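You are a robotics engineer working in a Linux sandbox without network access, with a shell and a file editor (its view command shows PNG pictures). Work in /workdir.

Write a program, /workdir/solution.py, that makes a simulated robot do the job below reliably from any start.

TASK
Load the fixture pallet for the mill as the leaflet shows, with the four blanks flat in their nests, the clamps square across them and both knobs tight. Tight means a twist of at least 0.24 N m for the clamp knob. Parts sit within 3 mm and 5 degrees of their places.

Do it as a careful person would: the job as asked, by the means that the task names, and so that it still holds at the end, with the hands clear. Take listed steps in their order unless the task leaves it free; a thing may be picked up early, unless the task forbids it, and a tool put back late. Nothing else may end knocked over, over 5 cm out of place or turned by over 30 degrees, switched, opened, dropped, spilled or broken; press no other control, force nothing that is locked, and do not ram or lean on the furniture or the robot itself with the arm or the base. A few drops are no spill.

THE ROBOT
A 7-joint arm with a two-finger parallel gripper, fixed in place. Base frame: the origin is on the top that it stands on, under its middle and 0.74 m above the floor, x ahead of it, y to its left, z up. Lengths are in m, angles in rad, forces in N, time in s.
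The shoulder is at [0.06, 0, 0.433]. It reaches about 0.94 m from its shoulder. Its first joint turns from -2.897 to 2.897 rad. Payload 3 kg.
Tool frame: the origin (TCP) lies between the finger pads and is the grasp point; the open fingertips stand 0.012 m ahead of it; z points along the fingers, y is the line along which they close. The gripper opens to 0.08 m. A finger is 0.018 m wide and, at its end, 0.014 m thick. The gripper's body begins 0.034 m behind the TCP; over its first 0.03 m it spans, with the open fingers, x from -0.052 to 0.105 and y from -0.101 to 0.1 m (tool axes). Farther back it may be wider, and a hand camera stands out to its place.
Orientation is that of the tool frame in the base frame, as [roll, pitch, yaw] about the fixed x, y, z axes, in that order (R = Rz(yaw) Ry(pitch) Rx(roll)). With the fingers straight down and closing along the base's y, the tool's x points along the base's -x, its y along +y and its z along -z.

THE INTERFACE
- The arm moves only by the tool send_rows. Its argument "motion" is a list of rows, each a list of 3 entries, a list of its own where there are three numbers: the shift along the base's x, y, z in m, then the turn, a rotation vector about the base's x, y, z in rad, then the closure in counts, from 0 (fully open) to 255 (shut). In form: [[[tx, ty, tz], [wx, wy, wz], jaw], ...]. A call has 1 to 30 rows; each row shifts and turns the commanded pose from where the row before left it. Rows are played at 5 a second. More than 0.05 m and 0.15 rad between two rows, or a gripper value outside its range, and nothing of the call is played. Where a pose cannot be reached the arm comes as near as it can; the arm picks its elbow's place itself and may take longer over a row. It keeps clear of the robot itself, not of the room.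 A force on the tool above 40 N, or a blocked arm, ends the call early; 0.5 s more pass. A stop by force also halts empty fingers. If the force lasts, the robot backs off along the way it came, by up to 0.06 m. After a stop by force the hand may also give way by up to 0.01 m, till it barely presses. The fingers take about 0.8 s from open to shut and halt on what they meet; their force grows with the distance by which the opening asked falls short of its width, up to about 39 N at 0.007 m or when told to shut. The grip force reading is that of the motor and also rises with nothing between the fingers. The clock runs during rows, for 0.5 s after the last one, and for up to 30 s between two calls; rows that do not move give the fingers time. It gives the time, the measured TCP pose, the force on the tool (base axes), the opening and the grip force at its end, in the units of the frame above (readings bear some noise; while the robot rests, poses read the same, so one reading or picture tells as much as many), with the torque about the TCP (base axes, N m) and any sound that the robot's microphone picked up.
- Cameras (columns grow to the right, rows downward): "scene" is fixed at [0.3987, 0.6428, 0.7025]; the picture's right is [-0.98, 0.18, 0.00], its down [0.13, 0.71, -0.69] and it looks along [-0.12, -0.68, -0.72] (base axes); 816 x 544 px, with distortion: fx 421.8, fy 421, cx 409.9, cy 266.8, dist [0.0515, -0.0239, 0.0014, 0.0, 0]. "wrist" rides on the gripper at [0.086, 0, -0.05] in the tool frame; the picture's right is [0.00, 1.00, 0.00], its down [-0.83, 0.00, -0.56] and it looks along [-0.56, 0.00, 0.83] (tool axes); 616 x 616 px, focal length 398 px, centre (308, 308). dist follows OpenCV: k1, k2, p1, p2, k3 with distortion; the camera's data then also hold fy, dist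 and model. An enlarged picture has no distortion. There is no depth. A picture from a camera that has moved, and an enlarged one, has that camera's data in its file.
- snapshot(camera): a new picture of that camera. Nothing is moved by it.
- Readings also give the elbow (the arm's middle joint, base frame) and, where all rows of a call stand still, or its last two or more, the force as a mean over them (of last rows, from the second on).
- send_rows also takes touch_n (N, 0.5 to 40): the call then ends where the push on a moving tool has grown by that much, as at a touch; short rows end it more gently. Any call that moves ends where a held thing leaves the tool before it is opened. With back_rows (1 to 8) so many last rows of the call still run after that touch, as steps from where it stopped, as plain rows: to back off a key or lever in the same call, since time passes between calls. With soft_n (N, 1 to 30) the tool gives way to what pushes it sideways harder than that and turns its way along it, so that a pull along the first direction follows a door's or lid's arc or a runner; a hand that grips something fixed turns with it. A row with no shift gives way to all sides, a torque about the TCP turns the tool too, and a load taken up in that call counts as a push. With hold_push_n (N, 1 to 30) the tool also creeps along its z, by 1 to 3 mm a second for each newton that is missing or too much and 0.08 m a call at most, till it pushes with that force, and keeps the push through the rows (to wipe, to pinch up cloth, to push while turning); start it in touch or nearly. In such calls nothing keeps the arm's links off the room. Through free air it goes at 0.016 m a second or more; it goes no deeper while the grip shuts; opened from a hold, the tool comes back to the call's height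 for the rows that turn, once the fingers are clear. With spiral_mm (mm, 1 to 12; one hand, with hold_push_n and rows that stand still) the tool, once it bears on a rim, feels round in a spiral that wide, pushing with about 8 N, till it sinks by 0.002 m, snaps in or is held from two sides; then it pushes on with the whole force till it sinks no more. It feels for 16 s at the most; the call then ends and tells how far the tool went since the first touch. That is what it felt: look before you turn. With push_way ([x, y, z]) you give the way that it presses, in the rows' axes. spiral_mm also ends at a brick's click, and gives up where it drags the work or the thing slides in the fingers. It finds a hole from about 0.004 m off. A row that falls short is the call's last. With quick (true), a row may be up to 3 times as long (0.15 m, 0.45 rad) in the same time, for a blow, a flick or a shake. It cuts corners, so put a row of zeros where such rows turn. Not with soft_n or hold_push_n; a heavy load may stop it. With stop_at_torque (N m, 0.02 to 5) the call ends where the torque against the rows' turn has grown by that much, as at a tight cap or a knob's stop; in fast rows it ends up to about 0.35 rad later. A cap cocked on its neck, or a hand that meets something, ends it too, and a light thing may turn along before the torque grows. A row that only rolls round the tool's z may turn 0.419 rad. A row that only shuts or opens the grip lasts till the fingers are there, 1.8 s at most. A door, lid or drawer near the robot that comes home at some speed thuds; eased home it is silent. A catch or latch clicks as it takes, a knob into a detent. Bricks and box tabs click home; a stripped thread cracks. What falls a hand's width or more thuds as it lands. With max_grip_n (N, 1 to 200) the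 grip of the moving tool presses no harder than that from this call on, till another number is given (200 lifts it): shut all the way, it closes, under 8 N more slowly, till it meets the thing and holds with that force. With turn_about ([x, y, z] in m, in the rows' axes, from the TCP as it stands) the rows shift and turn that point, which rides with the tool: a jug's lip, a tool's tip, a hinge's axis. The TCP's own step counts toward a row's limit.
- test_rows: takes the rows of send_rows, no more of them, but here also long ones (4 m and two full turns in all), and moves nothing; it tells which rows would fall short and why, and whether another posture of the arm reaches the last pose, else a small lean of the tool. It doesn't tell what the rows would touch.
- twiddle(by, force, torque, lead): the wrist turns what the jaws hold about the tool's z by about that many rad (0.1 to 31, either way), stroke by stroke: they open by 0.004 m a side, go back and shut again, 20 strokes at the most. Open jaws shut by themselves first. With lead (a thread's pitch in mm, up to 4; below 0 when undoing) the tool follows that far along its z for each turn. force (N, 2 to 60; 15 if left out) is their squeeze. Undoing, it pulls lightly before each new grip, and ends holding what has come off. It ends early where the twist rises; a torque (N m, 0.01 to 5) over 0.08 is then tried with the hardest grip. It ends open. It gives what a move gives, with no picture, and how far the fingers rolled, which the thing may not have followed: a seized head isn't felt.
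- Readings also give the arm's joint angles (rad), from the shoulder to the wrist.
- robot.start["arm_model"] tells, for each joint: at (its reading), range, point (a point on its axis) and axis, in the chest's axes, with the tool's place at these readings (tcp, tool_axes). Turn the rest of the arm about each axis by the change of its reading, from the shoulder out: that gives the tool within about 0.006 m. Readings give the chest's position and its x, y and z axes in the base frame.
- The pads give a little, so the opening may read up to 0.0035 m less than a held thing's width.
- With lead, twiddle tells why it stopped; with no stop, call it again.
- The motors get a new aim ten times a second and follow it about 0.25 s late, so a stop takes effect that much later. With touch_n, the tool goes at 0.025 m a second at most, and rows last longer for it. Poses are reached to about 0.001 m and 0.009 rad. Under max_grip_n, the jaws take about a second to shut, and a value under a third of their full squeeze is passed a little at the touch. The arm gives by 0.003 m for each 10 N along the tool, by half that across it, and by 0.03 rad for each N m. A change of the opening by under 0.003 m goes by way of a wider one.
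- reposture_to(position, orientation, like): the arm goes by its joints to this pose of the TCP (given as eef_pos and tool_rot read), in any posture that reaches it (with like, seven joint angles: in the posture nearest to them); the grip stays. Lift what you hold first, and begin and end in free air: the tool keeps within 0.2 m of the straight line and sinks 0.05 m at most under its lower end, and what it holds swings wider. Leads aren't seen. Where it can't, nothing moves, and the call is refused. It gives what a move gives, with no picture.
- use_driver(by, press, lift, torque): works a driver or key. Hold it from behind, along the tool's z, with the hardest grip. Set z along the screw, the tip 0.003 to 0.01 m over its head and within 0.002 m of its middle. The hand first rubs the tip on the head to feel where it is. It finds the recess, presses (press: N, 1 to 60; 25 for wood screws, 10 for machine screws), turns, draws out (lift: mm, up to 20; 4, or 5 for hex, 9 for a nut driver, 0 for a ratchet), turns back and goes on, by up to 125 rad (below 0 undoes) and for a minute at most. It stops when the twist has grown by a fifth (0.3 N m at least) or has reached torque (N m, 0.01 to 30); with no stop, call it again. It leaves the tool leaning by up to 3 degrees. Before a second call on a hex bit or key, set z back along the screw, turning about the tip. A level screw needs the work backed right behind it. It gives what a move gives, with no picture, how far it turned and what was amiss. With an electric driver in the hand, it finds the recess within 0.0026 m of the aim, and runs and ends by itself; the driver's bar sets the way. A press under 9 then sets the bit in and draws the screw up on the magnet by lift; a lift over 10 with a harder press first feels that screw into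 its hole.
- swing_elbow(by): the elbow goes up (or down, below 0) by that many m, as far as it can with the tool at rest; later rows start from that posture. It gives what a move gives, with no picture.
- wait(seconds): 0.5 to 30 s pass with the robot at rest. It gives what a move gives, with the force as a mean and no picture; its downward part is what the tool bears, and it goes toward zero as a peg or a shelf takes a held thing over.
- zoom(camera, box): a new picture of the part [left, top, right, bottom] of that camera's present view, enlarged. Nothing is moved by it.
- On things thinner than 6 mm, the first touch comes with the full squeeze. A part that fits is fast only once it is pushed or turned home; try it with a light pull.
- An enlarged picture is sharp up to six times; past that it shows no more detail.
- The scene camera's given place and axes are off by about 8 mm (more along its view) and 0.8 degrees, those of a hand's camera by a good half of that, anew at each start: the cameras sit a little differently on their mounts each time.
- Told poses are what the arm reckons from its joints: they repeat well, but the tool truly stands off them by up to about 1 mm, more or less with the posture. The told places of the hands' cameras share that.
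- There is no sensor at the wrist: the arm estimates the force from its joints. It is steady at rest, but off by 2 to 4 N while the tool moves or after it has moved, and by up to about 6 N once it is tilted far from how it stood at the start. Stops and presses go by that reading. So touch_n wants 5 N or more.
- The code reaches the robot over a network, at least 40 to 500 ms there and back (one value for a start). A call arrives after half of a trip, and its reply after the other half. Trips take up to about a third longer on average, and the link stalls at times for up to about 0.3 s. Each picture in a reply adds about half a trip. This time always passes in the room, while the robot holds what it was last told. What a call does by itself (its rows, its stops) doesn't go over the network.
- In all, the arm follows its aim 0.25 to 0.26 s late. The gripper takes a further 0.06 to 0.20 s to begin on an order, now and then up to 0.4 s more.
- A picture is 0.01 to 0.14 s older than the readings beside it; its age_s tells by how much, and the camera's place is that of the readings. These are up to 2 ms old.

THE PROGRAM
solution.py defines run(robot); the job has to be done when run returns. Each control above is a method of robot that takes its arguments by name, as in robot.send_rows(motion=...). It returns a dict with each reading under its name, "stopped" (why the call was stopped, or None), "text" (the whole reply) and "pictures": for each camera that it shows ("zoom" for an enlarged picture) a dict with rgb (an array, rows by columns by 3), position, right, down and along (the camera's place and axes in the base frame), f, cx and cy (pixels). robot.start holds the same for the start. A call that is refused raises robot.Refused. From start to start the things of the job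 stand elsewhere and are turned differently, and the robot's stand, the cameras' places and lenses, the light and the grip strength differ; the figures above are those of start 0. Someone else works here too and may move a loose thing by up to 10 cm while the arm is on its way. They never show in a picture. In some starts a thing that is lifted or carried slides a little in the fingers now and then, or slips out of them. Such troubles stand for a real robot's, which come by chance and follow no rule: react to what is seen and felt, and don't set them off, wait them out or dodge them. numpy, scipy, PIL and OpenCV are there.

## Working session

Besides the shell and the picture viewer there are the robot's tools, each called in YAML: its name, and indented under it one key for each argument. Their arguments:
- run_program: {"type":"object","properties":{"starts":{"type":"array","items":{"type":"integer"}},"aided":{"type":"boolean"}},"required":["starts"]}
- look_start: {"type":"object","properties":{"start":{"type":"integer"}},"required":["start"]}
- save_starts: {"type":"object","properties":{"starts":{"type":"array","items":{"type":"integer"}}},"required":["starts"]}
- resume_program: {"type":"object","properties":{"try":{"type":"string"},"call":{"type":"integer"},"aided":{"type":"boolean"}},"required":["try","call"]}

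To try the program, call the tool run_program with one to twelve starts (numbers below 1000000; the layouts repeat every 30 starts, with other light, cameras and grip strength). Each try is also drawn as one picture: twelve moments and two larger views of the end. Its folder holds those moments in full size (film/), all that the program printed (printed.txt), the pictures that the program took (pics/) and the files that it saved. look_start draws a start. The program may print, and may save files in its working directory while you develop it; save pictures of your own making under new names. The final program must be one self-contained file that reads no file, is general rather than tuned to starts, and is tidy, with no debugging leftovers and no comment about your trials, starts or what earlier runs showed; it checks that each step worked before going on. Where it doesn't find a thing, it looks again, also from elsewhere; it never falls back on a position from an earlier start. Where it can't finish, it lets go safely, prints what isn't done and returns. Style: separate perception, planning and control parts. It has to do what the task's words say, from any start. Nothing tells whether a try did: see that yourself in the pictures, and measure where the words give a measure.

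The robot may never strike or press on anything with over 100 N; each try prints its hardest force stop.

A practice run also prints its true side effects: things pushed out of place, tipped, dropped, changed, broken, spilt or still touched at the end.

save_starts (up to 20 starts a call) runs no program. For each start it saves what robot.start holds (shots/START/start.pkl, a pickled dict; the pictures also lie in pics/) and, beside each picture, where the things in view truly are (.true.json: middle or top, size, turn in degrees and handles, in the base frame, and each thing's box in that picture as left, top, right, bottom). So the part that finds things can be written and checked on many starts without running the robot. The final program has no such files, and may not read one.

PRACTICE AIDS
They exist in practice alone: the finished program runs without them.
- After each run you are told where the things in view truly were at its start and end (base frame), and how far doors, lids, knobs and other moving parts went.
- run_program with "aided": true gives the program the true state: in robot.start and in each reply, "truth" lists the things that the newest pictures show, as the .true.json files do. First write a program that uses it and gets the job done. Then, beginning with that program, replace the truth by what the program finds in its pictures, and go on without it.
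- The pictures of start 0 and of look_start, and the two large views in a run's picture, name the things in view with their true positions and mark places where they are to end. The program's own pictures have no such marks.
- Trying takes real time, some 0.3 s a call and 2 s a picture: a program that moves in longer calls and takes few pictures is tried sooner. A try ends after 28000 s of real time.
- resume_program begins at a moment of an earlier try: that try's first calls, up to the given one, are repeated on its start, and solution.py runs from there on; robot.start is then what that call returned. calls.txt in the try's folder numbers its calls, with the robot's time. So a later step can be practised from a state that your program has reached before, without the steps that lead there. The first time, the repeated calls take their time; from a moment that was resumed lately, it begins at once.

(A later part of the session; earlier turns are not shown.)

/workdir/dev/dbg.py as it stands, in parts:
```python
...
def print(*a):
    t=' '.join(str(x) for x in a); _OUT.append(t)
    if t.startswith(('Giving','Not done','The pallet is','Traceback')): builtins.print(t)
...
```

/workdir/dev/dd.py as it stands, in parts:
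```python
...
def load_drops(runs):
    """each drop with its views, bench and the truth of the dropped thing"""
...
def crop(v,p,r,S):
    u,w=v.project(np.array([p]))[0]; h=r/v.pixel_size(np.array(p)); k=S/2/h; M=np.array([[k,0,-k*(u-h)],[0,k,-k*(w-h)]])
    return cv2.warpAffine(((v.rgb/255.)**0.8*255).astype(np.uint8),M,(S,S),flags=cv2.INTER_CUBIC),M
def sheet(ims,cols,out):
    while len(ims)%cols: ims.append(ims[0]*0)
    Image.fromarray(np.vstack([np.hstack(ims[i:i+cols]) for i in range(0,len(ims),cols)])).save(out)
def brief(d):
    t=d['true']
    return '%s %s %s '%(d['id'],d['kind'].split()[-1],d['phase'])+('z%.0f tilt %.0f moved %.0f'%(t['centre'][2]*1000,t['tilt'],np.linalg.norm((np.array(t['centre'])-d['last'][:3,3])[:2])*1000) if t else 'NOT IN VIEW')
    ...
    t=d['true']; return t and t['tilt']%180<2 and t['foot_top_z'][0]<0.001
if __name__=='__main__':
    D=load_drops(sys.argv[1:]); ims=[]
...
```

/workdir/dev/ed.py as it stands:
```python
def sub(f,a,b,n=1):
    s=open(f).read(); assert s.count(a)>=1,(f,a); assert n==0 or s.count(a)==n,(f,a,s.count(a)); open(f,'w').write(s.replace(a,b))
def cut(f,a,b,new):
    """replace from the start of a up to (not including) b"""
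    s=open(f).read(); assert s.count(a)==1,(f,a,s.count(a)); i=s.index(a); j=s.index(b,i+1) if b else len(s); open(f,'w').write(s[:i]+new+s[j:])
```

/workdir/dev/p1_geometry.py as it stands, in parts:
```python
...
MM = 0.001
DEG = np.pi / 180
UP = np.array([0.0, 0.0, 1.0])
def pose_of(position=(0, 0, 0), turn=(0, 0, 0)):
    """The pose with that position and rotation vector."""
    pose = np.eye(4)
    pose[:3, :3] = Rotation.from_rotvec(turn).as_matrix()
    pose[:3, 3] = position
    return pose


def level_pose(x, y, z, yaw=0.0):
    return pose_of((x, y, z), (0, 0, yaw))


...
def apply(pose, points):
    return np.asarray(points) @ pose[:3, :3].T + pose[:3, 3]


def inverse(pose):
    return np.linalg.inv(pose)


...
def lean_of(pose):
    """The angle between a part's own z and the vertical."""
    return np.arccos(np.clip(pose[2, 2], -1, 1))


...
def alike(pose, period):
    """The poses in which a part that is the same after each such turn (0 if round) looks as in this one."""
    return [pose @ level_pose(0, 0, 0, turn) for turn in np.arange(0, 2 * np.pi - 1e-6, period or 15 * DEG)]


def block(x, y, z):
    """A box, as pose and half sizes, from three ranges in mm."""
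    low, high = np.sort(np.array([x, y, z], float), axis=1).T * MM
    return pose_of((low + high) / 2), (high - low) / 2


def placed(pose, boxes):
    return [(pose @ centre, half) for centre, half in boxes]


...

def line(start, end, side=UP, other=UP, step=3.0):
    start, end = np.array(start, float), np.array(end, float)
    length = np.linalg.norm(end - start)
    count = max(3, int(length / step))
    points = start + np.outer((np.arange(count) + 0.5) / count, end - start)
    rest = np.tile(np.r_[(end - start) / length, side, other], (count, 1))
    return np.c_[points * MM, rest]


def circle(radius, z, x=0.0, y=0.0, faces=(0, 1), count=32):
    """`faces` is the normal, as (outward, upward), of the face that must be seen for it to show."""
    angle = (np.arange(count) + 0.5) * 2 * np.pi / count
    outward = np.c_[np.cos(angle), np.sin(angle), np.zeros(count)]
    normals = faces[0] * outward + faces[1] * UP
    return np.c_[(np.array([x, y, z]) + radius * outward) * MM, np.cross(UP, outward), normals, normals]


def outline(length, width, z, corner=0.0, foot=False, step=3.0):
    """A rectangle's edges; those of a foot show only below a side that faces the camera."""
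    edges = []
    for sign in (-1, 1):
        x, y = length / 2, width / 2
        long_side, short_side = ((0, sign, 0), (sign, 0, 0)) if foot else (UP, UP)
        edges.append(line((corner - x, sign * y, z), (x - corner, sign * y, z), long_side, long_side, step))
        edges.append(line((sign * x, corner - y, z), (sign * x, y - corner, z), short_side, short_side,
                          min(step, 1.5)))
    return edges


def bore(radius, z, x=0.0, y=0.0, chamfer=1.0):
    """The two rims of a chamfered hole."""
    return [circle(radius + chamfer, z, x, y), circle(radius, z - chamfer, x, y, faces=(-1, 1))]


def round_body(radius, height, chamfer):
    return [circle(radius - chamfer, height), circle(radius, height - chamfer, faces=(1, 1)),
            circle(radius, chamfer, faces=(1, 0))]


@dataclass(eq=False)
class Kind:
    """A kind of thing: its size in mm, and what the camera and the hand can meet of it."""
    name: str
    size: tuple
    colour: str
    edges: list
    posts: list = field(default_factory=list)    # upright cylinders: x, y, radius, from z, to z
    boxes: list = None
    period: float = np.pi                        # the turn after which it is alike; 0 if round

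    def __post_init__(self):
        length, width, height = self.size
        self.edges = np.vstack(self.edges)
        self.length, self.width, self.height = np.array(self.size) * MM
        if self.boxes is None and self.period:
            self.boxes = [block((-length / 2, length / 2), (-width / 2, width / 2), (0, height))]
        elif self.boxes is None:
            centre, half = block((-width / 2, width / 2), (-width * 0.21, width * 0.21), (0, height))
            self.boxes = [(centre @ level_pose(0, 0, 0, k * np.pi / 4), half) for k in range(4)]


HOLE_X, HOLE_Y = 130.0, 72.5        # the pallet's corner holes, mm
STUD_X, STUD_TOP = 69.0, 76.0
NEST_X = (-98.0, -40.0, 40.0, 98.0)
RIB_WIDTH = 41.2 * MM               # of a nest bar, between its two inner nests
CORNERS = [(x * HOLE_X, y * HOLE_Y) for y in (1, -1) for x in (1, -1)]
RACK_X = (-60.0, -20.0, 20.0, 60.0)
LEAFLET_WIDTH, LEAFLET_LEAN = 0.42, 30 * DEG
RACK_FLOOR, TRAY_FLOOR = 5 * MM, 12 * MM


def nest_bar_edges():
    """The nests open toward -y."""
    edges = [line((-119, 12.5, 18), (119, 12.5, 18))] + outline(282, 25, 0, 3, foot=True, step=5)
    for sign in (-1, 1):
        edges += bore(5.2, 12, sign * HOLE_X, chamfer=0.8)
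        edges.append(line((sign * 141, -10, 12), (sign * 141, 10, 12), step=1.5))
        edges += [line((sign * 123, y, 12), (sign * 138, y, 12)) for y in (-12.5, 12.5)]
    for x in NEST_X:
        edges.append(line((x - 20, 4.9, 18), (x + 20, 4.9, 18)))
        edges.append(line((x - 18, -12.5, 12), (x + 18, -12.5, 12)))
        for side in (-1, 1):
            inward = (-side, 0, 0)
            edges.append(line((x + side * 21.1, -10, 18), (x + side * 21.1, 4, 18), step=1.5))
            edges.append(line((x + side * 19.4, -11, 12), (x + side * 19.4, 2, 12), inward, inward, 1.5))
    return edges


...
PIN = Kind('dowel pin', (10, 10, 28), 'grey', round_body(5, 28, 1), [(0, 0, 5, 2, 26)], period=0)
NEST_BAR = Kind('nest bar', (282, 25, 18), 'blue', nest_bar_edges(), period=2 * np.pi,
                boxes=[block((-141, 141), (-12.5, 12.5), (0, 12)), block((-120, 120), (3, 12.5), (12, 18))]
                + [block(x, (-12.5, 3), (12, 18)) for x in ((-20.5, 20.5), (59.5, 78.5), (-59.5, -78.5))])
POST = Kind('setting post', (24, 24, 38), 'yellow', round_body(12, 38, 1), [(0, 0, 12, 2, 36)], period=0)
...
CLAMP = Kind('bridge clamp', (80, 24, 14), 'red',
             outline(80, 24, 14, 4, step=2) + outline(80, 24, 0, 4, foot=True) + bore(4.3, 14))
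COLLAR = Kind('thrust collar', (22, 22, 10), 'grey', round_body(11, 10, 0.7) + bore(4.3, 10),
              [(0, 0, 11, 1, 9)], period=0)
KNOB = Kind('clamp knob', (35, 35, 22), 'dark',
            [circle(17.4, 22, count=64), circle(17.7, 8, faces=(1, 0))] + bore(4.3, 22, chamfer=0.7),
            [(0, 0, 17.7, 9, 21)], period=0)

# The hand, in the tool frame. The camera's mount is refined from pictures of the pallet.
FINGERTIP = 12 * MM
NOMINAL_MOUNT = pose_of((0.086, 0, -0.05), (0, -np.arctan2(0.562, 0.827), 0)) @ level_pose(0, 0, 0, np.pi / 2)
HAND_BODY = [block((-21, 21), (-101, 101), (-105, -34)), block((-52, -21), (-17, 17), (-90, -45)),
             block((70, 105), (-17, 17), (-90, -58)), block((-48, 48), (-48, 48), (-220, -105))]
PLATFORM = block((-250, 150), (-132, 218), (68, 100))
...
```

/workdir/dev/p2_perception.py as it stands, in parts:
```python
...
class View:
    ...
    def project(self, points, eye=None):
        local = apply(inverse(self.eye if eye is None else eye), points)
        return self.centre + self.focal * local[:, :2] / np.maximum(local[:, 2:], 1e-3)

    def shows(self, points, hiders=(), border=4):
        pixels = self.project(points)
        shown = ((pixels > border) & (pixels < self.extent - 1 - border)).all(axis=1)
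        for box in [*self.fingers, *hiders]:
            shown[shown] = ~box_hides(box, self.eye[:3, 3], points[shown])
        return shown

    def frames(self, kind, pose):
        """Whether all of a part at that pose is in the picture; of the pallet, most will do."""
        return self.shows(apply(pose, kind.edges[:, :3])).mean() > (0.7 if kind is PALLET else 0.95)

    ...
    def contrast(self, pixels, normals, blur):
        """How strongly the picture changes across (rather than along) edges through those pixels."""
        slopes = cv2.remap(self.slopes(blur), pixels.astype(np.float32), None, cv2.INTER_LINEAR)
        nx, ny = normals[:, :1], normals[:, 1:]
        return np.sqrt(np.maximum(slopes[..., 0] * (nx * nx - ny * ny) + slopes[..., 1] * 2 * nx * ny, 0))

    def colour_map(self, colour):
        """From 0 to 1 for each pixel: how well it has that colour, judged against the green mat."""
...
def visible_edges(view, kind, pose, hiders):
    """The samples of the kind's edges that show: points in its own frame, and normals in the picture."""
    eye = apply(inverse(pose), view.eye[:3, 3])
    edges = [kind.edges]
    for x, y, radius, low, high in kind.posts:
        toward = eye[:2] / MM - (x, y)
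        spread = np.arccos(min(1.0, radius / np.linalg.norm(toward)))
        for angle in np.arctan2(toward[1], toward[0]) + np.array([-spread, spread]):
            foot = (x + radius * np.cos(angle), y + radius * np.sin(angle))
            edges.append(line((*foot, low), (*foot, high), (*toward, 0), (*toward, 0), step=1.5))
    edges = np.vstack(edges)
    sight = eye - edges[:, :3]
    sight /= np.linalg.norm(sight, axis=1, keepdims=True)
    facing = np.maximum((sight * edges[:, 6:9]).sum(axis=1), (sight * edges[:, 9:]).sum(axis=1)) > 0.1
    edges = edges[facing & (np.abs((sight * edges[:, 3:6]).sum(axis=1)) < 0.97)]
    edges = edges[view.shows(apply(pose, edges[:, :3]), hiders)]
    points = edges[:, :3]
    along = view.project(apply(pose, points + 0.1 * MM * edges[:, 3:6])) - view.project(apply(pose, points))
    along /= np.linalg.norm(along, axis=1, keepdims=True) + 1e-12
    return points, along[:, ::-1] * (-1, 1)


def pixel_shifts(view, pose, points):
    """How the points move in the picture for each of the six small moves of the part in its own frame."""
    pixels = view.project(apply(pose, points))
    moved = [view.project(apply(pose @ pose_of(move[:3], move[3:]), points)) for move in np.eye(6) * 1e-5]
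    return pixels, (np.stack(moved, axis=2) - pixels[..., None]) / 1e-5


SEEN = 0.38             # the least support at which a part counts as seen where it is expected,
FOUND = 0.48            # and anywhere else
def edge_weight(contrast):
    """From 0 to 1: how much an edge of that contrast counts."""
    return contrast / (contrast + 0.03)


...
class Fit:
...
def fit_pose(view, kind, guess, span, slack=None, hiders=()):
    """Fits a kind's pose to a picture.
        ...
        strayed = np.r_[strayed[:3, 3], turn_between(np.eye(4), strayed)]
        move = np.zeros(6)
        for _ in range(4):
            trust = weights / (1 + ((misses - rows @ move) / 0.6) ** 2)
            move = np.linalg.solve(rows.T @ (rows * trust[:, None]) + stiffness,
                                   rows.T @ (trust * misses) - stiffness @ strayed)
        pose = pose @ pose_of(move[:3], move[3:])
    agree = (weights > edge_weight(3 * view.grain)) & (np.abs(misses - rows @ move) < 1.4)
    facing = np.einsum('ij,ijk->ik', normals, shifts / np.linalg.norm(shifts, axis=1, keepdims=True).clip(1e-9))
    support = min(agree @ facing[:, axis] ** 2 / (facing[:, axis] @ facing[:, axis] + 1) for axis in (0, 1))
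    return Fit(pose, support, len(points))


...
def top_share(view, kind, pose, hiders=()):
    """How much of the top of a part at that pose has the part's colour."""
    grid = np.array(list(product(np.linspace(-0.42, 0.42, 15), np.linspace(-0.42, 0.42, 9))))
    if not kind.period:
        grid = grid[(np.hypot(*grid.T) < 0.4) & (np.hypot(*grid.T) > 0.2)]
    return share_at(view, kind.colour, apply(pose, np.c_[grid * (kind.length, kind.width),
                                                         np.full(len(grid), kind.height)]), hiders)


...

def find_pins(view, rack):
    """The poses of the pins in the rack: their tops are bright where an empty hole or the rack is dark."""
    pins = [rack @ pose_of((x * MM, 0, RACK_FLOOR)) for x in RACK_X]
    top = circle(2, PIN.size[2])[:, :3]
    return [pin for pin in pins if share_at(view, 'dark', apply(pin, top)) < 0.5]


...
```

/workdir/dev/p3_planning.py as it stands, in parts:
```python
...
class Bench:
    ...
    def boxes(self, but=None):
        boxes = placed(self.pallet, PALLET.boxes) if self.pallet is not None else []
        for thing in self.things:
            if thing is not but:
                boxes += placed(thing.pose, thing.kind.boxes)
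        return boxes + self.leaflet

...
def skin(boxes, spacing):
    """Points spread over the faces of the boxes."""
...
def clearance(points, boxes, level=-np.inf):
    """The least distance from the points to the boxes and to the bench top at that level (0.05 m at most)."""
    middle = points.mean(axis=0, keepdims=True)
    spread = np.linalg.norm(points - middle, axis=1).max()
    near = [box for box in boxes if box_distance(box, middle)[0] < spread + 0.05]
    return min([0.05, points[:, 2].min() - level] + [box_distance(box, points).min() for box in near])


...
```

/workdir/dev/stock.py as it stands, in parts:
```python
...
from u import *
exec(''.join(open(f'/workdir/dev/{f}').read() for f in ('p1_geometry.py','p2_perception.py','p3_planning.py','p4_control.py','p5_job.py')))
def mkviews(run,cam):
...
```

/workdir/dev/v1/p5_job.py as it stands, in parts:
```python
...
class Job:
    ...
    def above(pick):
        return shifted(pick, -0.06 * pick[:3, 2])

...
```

View /workdir/m0.png

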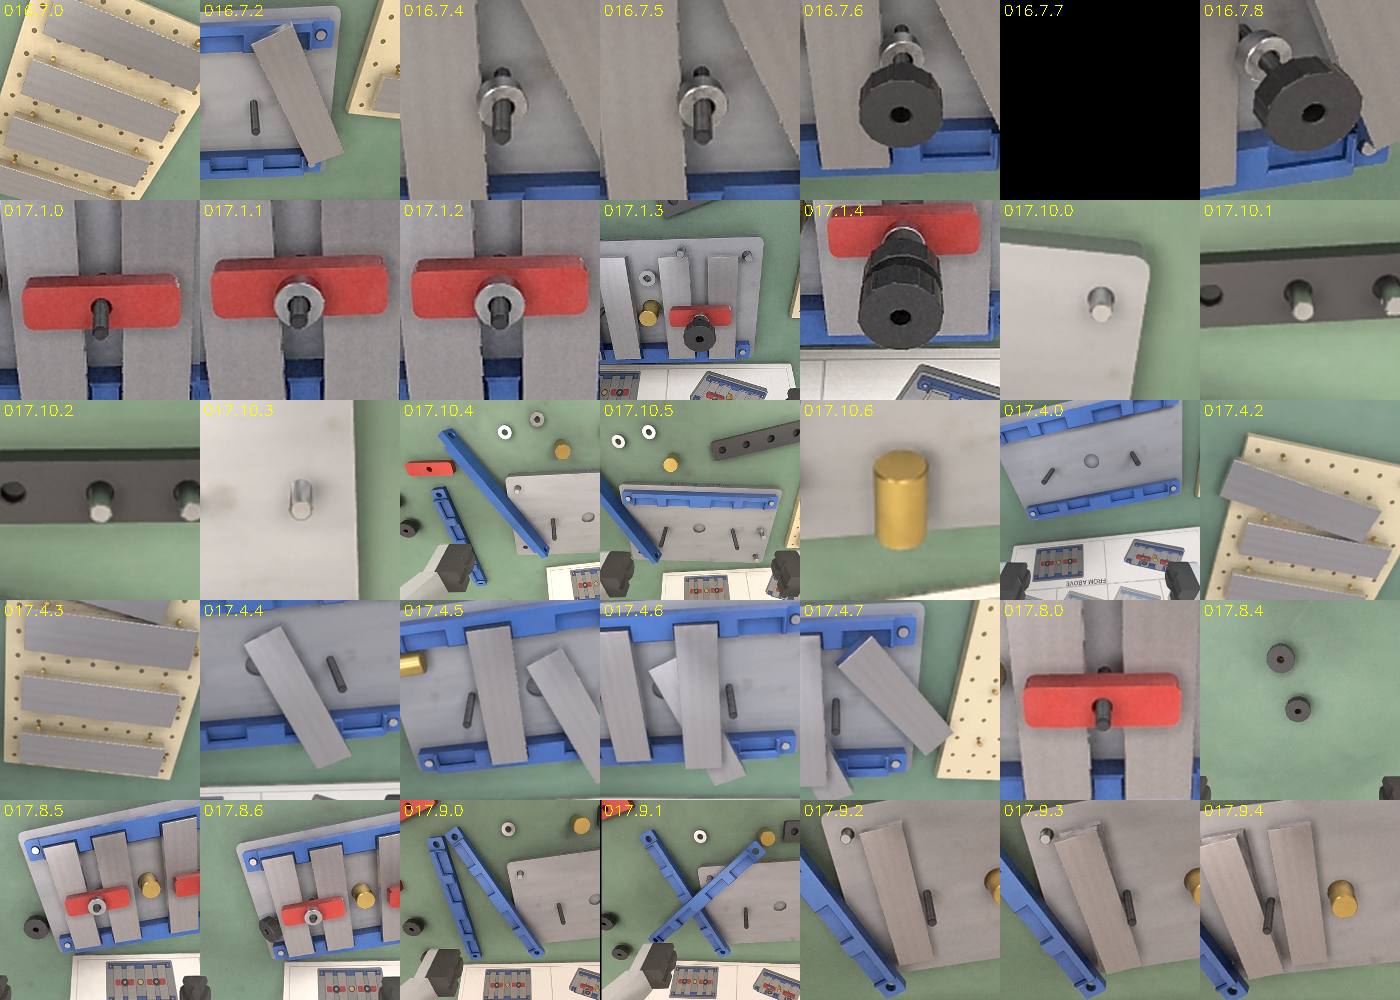

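```bash
cd /workdir/dev; mkdir -p v3; cp p?_*.py dbg.py v3/; python3 - <<'P'
from ed import *
f='p1_geometry.py'
cut(f,"def line(start","@dataclass(eq=False)\nclass Kind",'''def line(start, end, side=UP, other=UP, step=3.0):
    start, end = np.array(start, float), np.array(end, float)
    length = np.linalg.norm(end - start)
    count = max(3, int(length / step))
    points = start + np.outer((np.arange(count) + 0.5) / count, end - start)
    rest = np.tile(np.r_[(end - start) / length, side, other], (count, 1))
    return np.c_[points * MM, rest]


def circle(radius, z, x=0.0, y=0.0, faces=(0, 1), count=32):
    """`faces` is the normal, as (outward, upward), of the face that must be seen for it to show."""
    angle = (np.arange(count) + 0.5) * 2 * np.pi / count
    outward = np.c_[np.cos(angle), np.sin(angle), np.zeros(count)]
    normals = faces[0] * outward + faces[1] * UP
    return np.c_[(np.array([x, y, z]) + radius * outward) * MM, np.cross(UP, outward), normals, normals]


def outline(length, width, z, corner=0.0, step=3.0):
    """The edges of a block's top, or of its underside if z is 0."""
    x, y, face = length / 2, width / 2, UP if z else -UP
    return [edge for sign in (-1, 1) for edge in (
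        line((corner - x, sign * y, z), (x - corner, sign * y, z), (0, sign, 0), face, step),
        line((sign * x, corner - y, z), (sign * x, y - corner, z), (sign, 0, 0), face, min(step, 1.5)))]


def uprights(length, width, height):
    """The edges at a block's four corners."""
    return [line((x * length / 2, y * width / 2, 1), (x * length / 2, y * width / 2, height - 1), (0, y, 0), (0, y, 0), 2)
            for x, y in product((-1, 1), repeat=2)]


def bore(radius, z, x=0.0, y=0.0, chamfer=1.0):
    """The two rims of a chamfered hole in a block's top, or in its underside if z is 0."""
    face = 1 if z else -1
    return [circle(radius + chamfer, z, x, y, (0, face)), circle(radius, z - face * chamfer, x, y, (-1, face))]


def round_body(radius, height, chamfer):
    foot = circle(radius, chamfer, faces=(1, 0))
    foot[:, 9:] = -UP
    return [circle(radius - chamfer, height), circle(radius, height - chamfer, faces=(1, 1)),
            circle(radius - chamfer, 0, faces=(0, -1)), foot]


''')
cut(f,"    period: float = np.pi ","HOLE_X, HOLE_Y",'''    period: float = np.pi                        # the turn after which it is alike; 0 if round
    toppled: list = field(default_factory=list)  # the kinds that it becomes when it has fallen over

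    def __post_init__(self):
        length, width, height = self.size
        self.edges = np.vstack(self.edges)
        self.length, self.width, self.height = np.array(self.size) * MM
        self.upright, self.frame, self.rolls = self, np.eye(4), False
        if self.boxes is None and self.period:
            self.boxes = [block((-length / 2, length / 2), (-width / 2, width / 2), (0, height))]
        elif self.boxes is None:
            centre, half = block((-width / 2, width / 2), (-width * 0.21, width * 0.21), (0, height))
            self.boxes = [(centre @ level_pose(0, 0, 0, k * np.pi / 4), half) for k in range(4)]

    def topple(self, about_x, about_y, period):
        """The kind as it lies after so many quarter turns. `frame` is the upright part's pose in it."""
        turn = pose_of(turn=np.array([about_x, about_y, 0]) * np.pi / 2)
        size = np.abs(turn[:3, :3] @ self.size)
        frame = pose_of(size[2] / 2 * MM * UP) @ turn @ pose_of(-self.height / 2 * UP)
        kind = Kind(self.name, size, self.colour, [self.edges], self.posts, placed(frame, self.boxes), period)
        kind.upright, kind.frame, kind.rolls = self, frame, about_y == 1
        self.toppled.append(kind)
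        return kind

    @property
    def waist(self):
        """The height of the outline that is seen from above."""
        return self.height / 2 if self.rolls else self.height


''')
sub(f,"edges = [line((-119, 12.5, 18), (119, 12.5, 18))] + outline(282, 25, 0, 3, foot=True, step=5)","front, back = (0, -1, 0), (0, 1, 0)\n    edges = [line((-119, 12.5, 18), (119, 12.5, 18), back)] + outline(282, 25, 0, 3, step=5) + uprights(282, 25, 12)")
sub(f,"edges += bore(5.2, 12, sign * HOLE_X, chamfer=0.8)","edges += bore(5.2, 12, sign * HOLE_X, chamfer=0.8) + bore(5.2, 0, sign * HOLE_X, chamfer=0.8)")
sub(f,"(sign * 141, 10, 12), step=1.5))","(sign * 141, 10, 12), (sign, 0, 0), step=1.5))")
sub(f,"[line((sign * 123, y, 12), (sign * 138, y, 12)) for y in (-12.5, 12.5)]","[line((sign * 123, y, 12), (sign * 138, y, 12), (0, np.sign(y), 0)) for y in (-12.5, 12.5)]")
sub(f,"line((x - 20, 4.9, 18), (x + 20, 4.9, 18))","line((x - 20, 4.9, 18), (x + 20, 4.9, 18), front)")
sub(f,"line((x - 18, -12.5, 12), (x + 18, -12.5, 12))","line((x - 18, -12.5, 12), (x + 18, -12.5, 12), front)")
sub(f,", foot=True","",0)
sub(f,"outline(80, 24, 0, 4) + bore(4.3, 14))","outline(80, 24, 0, 4) + bore(4.3, 14) + bore(4.3, 0))")
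sub(f,"round_body(11, 10, 0.7) + bore(4.3, 10),","round_body(11, 10, 0.7) + bore(4.3, 10) + bore(4.3, 0),")
sub(f,"""            [(0, 0, 17.7, 9, 21)], period=0)
""","""            [(0, 0, 17.7, 9, 21)], period=0)

LYING_PIN, LYING_POST, COLLAR_ON_EDGE = (kind.topple(0, 1, np.pi) for kind in (PIN, POST, COLLAR))
KNOB_ON_EDGE, KNOB_ON_HEAD = KNOB.topple(0, 1, 2 * np.pi), KNOB.topple(0, 2, 0)
CLAMP_ON_EDGE = CLAMP.topple(1, 0, np.pi)
BAR_ON_FRONT, BAR_ON_BACK = (NEST_BAR.topple(turn, 0, 2 * np.pi) for turn in (1, -1))
""")
f='p2_perception.py'
sub(f,"return self.shows(apply(pose, kind.edges[:, :3])).mean()","return self.shows(apply(pose @ kind.frame, kind.edges[:, :3])).mean()")
sub(f,"""    eye = apply(inverse(pose), view.eye[:3, 3])
    edges = [kind.edges]""","""    pose = pose @ kind.frame
    eye = apply(inverse(pose), view.eye[:3, 3])
    edges = [kind.edges]""")
sub(f,"    return points, along[:, ::-1] * (-1, 1)","    return apply(kind.frame, points), along[:, ::-1] * (-1, 1)")
sub(f,"""    facing = np.einsum('ij,ijk->ik', normals, shifts / np.linalg.norm(shifts, axis=1, keepdims=True).clip(1e-9))
    support = min(agree @ facing[:, axis] ** 2 / (facing[:, axis] @ facing[:, axis] + 1) for axis in (0, 1))
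    return Fit(pose, support, len(points))
""","""    return Fit(pose, (agree @ telling(normals, shifts)).min(), len(points))
""")
sub(f,'''SEEN = 0.38 ''','''def telling(normals, shifts):
    """Each edge sample's share in what fixes the part along its x, and along its y."""
    ways = shifts[:, :, :2] / np.linalg.norm(shifts[:, :, :2], axis=1, keepdims=True).clip(1e-9)
    shares = np.einsum('ij,ijk->ik', normals, ways) ** 2
    return shares / (shares.sum(axis=0) + 1)


SEEN = 0.38 ''')
sub(f,"np.full(len(grid), kind.height)]), hiders)","np.full(len(grid), kind.waist)]), hiders)")
sub(f,'''def find_pins(''','''def outline_guesses(view, kind, around, radius, most=8):
    """Level poses near that point's height at which all four sides of the kind's outline show, on any ground."""
    cell = np.clip(kind.width / 14, 0.8 * MM, 2 * MM)
    half = int((radius + kind.length / 2) / cell)
    u, v = np.meshgrid(*[np.arange(-half, half + 1) * cell] * 2)
    grid = np.stack([u, v, np.full(u.shape, kind.waist)], axis=2).reshape(-1, 3)
    sides = np.array([kind.length, kind.width]) / cell
    straight = np.maximum(sides * (0.8 if kind.period else 0.5), 3).astype(int)
    step = np.clip(kind.width / kind.length / 5, 1 * DEG, 12 * DEG)
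    peaks = []
    for yaw in np.arange(0, np.pi, step) if kind.period else (0, np.pi / 6, np.pi / 3):
        frame = level_pose(*around, yaw)
        pixels = view.project(apply(frame, grid)).reshape(*u.shape, 2).astype(np.float32)
        score = (0.3 + cv2.blur(cv2.remap(view.colour_map(kind.colour), pixels, None, cv2.INTER_LINEAR), straight)) ** 2
        for axis, along in enumerate((pixels[half + 1, half] - pixels[half, half], pixels[half, half + 1] - pixels[half, half])):
            normal = along[None, ::-1] * (-1, 1) / np.linalg.norm(along)
            edges = edge_weight(view.contrast(pixels, normal.astype(np.float32), 1.0))
            edges = cv2.blur(edges, (1, straight[1]) if axis == 0 else (straight[0], 1))
            score = score * np.max([np.roll(edges, -gap, 1 - axis) * np.roll(edges, gap + odd, 1 - axis) for odd in (0, 1)
                                    for gap in range(int(0.42 * sides[axis]), int(0.57 * sides[axis]) + 1)], axis=0)
        score[np.hypot(u, v) > radius] = 0
        rows, columns = np.nonzero((score == cv2.dilate(score, np.ones((9, 9)))) & (score > 0))
        best = np.argsort(-score[rows, columns])[:3 * most]
        peaks += [(score[at], frame @ level_pose(u[at], v[at], 0)) for at in zip(rows[best], columns[best])]
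    guesses = []
    for _, pose in sorted(peaks, key=lambda peak: -peak[0]):
        if len(guesses) < most and not any(
                (np.abs(apply(inverse(guess), pose[:3, 3])[:2]) < (0.3 * kind.length, 0.5 * kind.width)).all()
                for guess in guesses):
            guesses.append(pose)
    return guesses


def edge_scores(views, kind, poses, blur):
    """For poses that differ little from the first: how well the kind's edges lie on those in the pictures."""
    score = np.ones(len(poses))
    for view in views:
        points, normals = visible_edges(view, kind, poses[0], ())
        if len(points) > 12:
            points, normals = (samples[::1 + len(points) // 130] for samples in (points, normals))
            moved = np.einsum('mij,nj->nmi', poses[:, :3, :3], points) + poses[:, :3, 3]
            pixels = view.project(moved.reshape(-1, 3)).reshape(len(points), -1, 2)
            weights = edge_weight(view.contrast(pixels, normals, blur))
            score *= (weights.T @ telling(normals, pixel_shifts(view, poses[0], points)[1])).prod(axis=1)
        else:
            score *= 0.02
    return score ** (0.5 / len(views))


def fit_freely(views, kind, guess, depth, lean):
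    """Fits all six freedoms to several pictures, by trying many poses ever closer round the best so far.

    The guess may be off by `depth` along the first picture's line of sight, and lean by up to `lean`.
    """
    random = np.random.default_rng(0)
    centre = pose_of(kind.waist * UP)
    sight = apply(guess, kind.waist * UP) - views[0].eye[:3, 3]
    sight /= np.linalg.norm(sight)
    pitch = min(lean, 0.03 / kind.length)
    spread = np.array([1.2 * MM] * 3 + [0 if kind.rolls else lean / 2, pitch / 2,
                                        2 * MM / kind.length if kind.period else 0])
    best = guess[None] @ centre
    for scale, blur, count in ((1, 2.0, 2500), (0.6, 2.0, 700), (0.4, 2.0, 500), (0.3, 1.0, 500),
                               (0.2, 1.0, 400), (0.12, 1.0, 300), (0.07, 1.0, 300)):
        moves = random.normal(size=(count, 6)) * spread * np.r_[[scale ** 0.7] * 3, scale, scale, scale ** 0.7]
        steps = np.tile(np.eye(4), (count, 1, 1))
        steps[:, :3, :3], steps[:, :3, 3] = Rotation.from_rotvec(moves[:, 3:]).as_matrix(), moves[:, :3]
        poses = best[random.integers(len(best), size=count)] @ steps
        poses[:, :3, 3] += np.outer(random.uniform(-1, 1, count), sight) * depth * scale ** 4
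        poses = np.concatenate([best, poses])
        score = edge_scores(views, kind, poses @ inverse(centre), blur) - 0.1 * (1 - poses[:, 2, 2])
        best = poses[np.argsort(-score)[:count // 60]]
    return best[0] @ inverse(centre)


def support_in(views, kind, pose, hiders):
    """How well the pictures together bear out a part at that pose, by its edges and its colour."""
    tight = (0.6, 0.6, 0, 0, 0, 0)
    fits = [(fit_pose(view, kind, pose, tight, hiders=hiders), view) for view in views]
    marks = [fit.support * (1 if kind.upright is PIN else min(1, 0.2 + top_share(view, kind, pose, hiders)))
             for fit, view in fits if fit.samples > 30]
    return (min(marks) + np.mean(marks)) / 2 if len(marks) > 1 else 0.0


def find_pins(''')
P
cat > ft.py <<'P'
from dd import *
def depth_in(b,kind,pose):
    pts=apply(pose,skin(kind.boxes,6*MM)); return -clearance(pts,b.boxes(),b.level)
def run_one(d,most=8):
    b,V=d['bench'],d['V']; res=[]; t0=time.time()
    around=np.r_[d['last'][:2,3],b.level+0.022]
    for kind in [d['K']]+d['K'].toppled:
        for gi,g in enumerate(outline_guesses(V[0],kind,around,0.13,most)):
            for g2 in (alike(g,np.pi) if kind.period>np.pi else [g]):
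                p=fit_freely(V,kind,g2,0.035,40*DEG)
                res.append((support_in(V,kind,p,b.boxes()),depth_in(b,kind,p),gi,kind,p))
    return res,time.time()-t0
def draw(d,kind,p,S=200,vi=-1):
    v=d['V'][vi]; im,M=crop(v,apply(p,kind.height/2*UP),max(0.035,kind.length*0.62),S); pts,_=visible_edges(v,kind,p,())
    for u,w in v.project(apply(p,pts))@M[:,:2].T+M[:,2]: cv2.circle(im,(int(u*16),int(w*16)),10,(255,0,255),-1,cv2.LINE_AA,4)
    cv2.putText(im,d['id'],(3,15),0,0.5,(255,255,0),1); return im
if __name__=='__main__':
    D=[d for d in load_drops(sorted(glob.glob('../runs/01[6-9]*')+glob.glob('../runs/0[2-9]*'))) if d['id'] in sys.argv[1:]]; ims=[]
    for d in D:
        res,t=run_one(d); res.sort(key=lambda r:-r[0]); ok=[r for r in res if r[1]<4*MM]
        def s(r):
            c=apply(r[4],r[3].height/2*UP); e=np.linalg.norm(c-d['true']['centre'])*1000 if d['true'] else -1
            return '%.2f(g%d k%d in%.0f e%.0f l%.0f)'%(r[0],r[2],([d['K']]+d['K'].toppled).index(r[3]),r[1]*1000,e,lean_of(r[4])/DEG)
        print(brief(d),'%.0fs'%t,' '.join(s(r) for r in ok[:4]))
        if ok: ims.append(draw(d,ok[0][3],ok[0][4]))
    sheet(ims,7,'../m0.png')
P
python3 ft.py 016.7.0 016.7.2 017.10.3 017.10.4 017.10.6 017.4.2 017.4.4 017.4.6 017.4.7 017.8.5 017.8.6 017.9.0 017.9.1 017.9.2 017.8.1 017.8.3 017.4.1
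```

```text
016.7.0 blank travel z18 tilt 0 moved 6 3s 0.87(g2 k0 in-11 e1 l1) 0.77(g0 k0 in1 e64 l1) 0.64(g1 k0 in3 e127 l2) 0.23(g5 k0 in3 e80 l1)
016.7.2 blank travel z41 tilt 3 moved 60 3s 
017.10.3 pin travel z34 tilt 0 moved 49 3s 0.35(g5 k0 in2 e16 l2)
017.10.4 bar travel z30 tilt 101 moved 81 11s 0.38(g0 k0 in4 e5 l12) 0.28(g0 k0 in1 e5 l9) 0.07(g3 k0 in-14 e110 l9) 0.05(g4 k0 in-8 e87 l4)
017.10.6 post travel z32 tilt 90 moved 80 3s 0.63(g0 k0 in1 e1 l2)
017.4.1 post travel z19 tilt 0 moved 1 3s 
017.4.2 blank travel z18 tilt 0 moved 82 3s 0.72(g1 k0 in-1 e1 l1) 0.58(g2 k0 in2 e117 l2) 0.54(g0 k0 in4 e56 l3)
017.4.4 blank travel z38 tilt 171 moved 50 3s 
017.4.6 blank travel z48 tilt 7 moved 2 3s 0.47(g1 k0 in4 e44 l5)
017.4.7 blank travel z32 tilt 15 moved 63 3s 
017.8.1 clamp travel z7 tilt 0 moved 0 2s 0.00(g0 k0 in-44 e51 l7) 0.00(g3 k0 in-16 e44 l13) 0.00(g5 k0 in-49 e62 l16)
017.8.3 collar travel z5 tilt 180 moved 39 2s 0.72(g3 k0 in4 e2 l73) 0.27(g0 k0 in0 e123 l2) 0.25(g7 k0 in-0 e123 l3)
017.8.5 knob travel NOT IN VIEW 1s 
017.8.6 knob travel NOT IN VIEW 1s 
017.9.0 bar travel z28 tilt 8 moved 58 12s 0.35(g2 k0 in3 e1 l28) 0.12(g3 k0 in-8 e83 l10) 0.11(g5 k0 in1 e90 l16)
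017.9.1 bar travel z46 tilt 8 moved 73 12s 0.46(g2 k0 in-6 e2 l34) 0.25(g2 k0 in-5 e11 l11) 0.18(g1 k0 in-16 e24 l14) 0.15(g3 k0 in-1 e47 l7)
017.9.2 blank entry z26 tilt 0 moved 2 3s 0.22(g4 k0 in3 e68 l10) 0.15(g1 k0 in-25 e51 l23)
```

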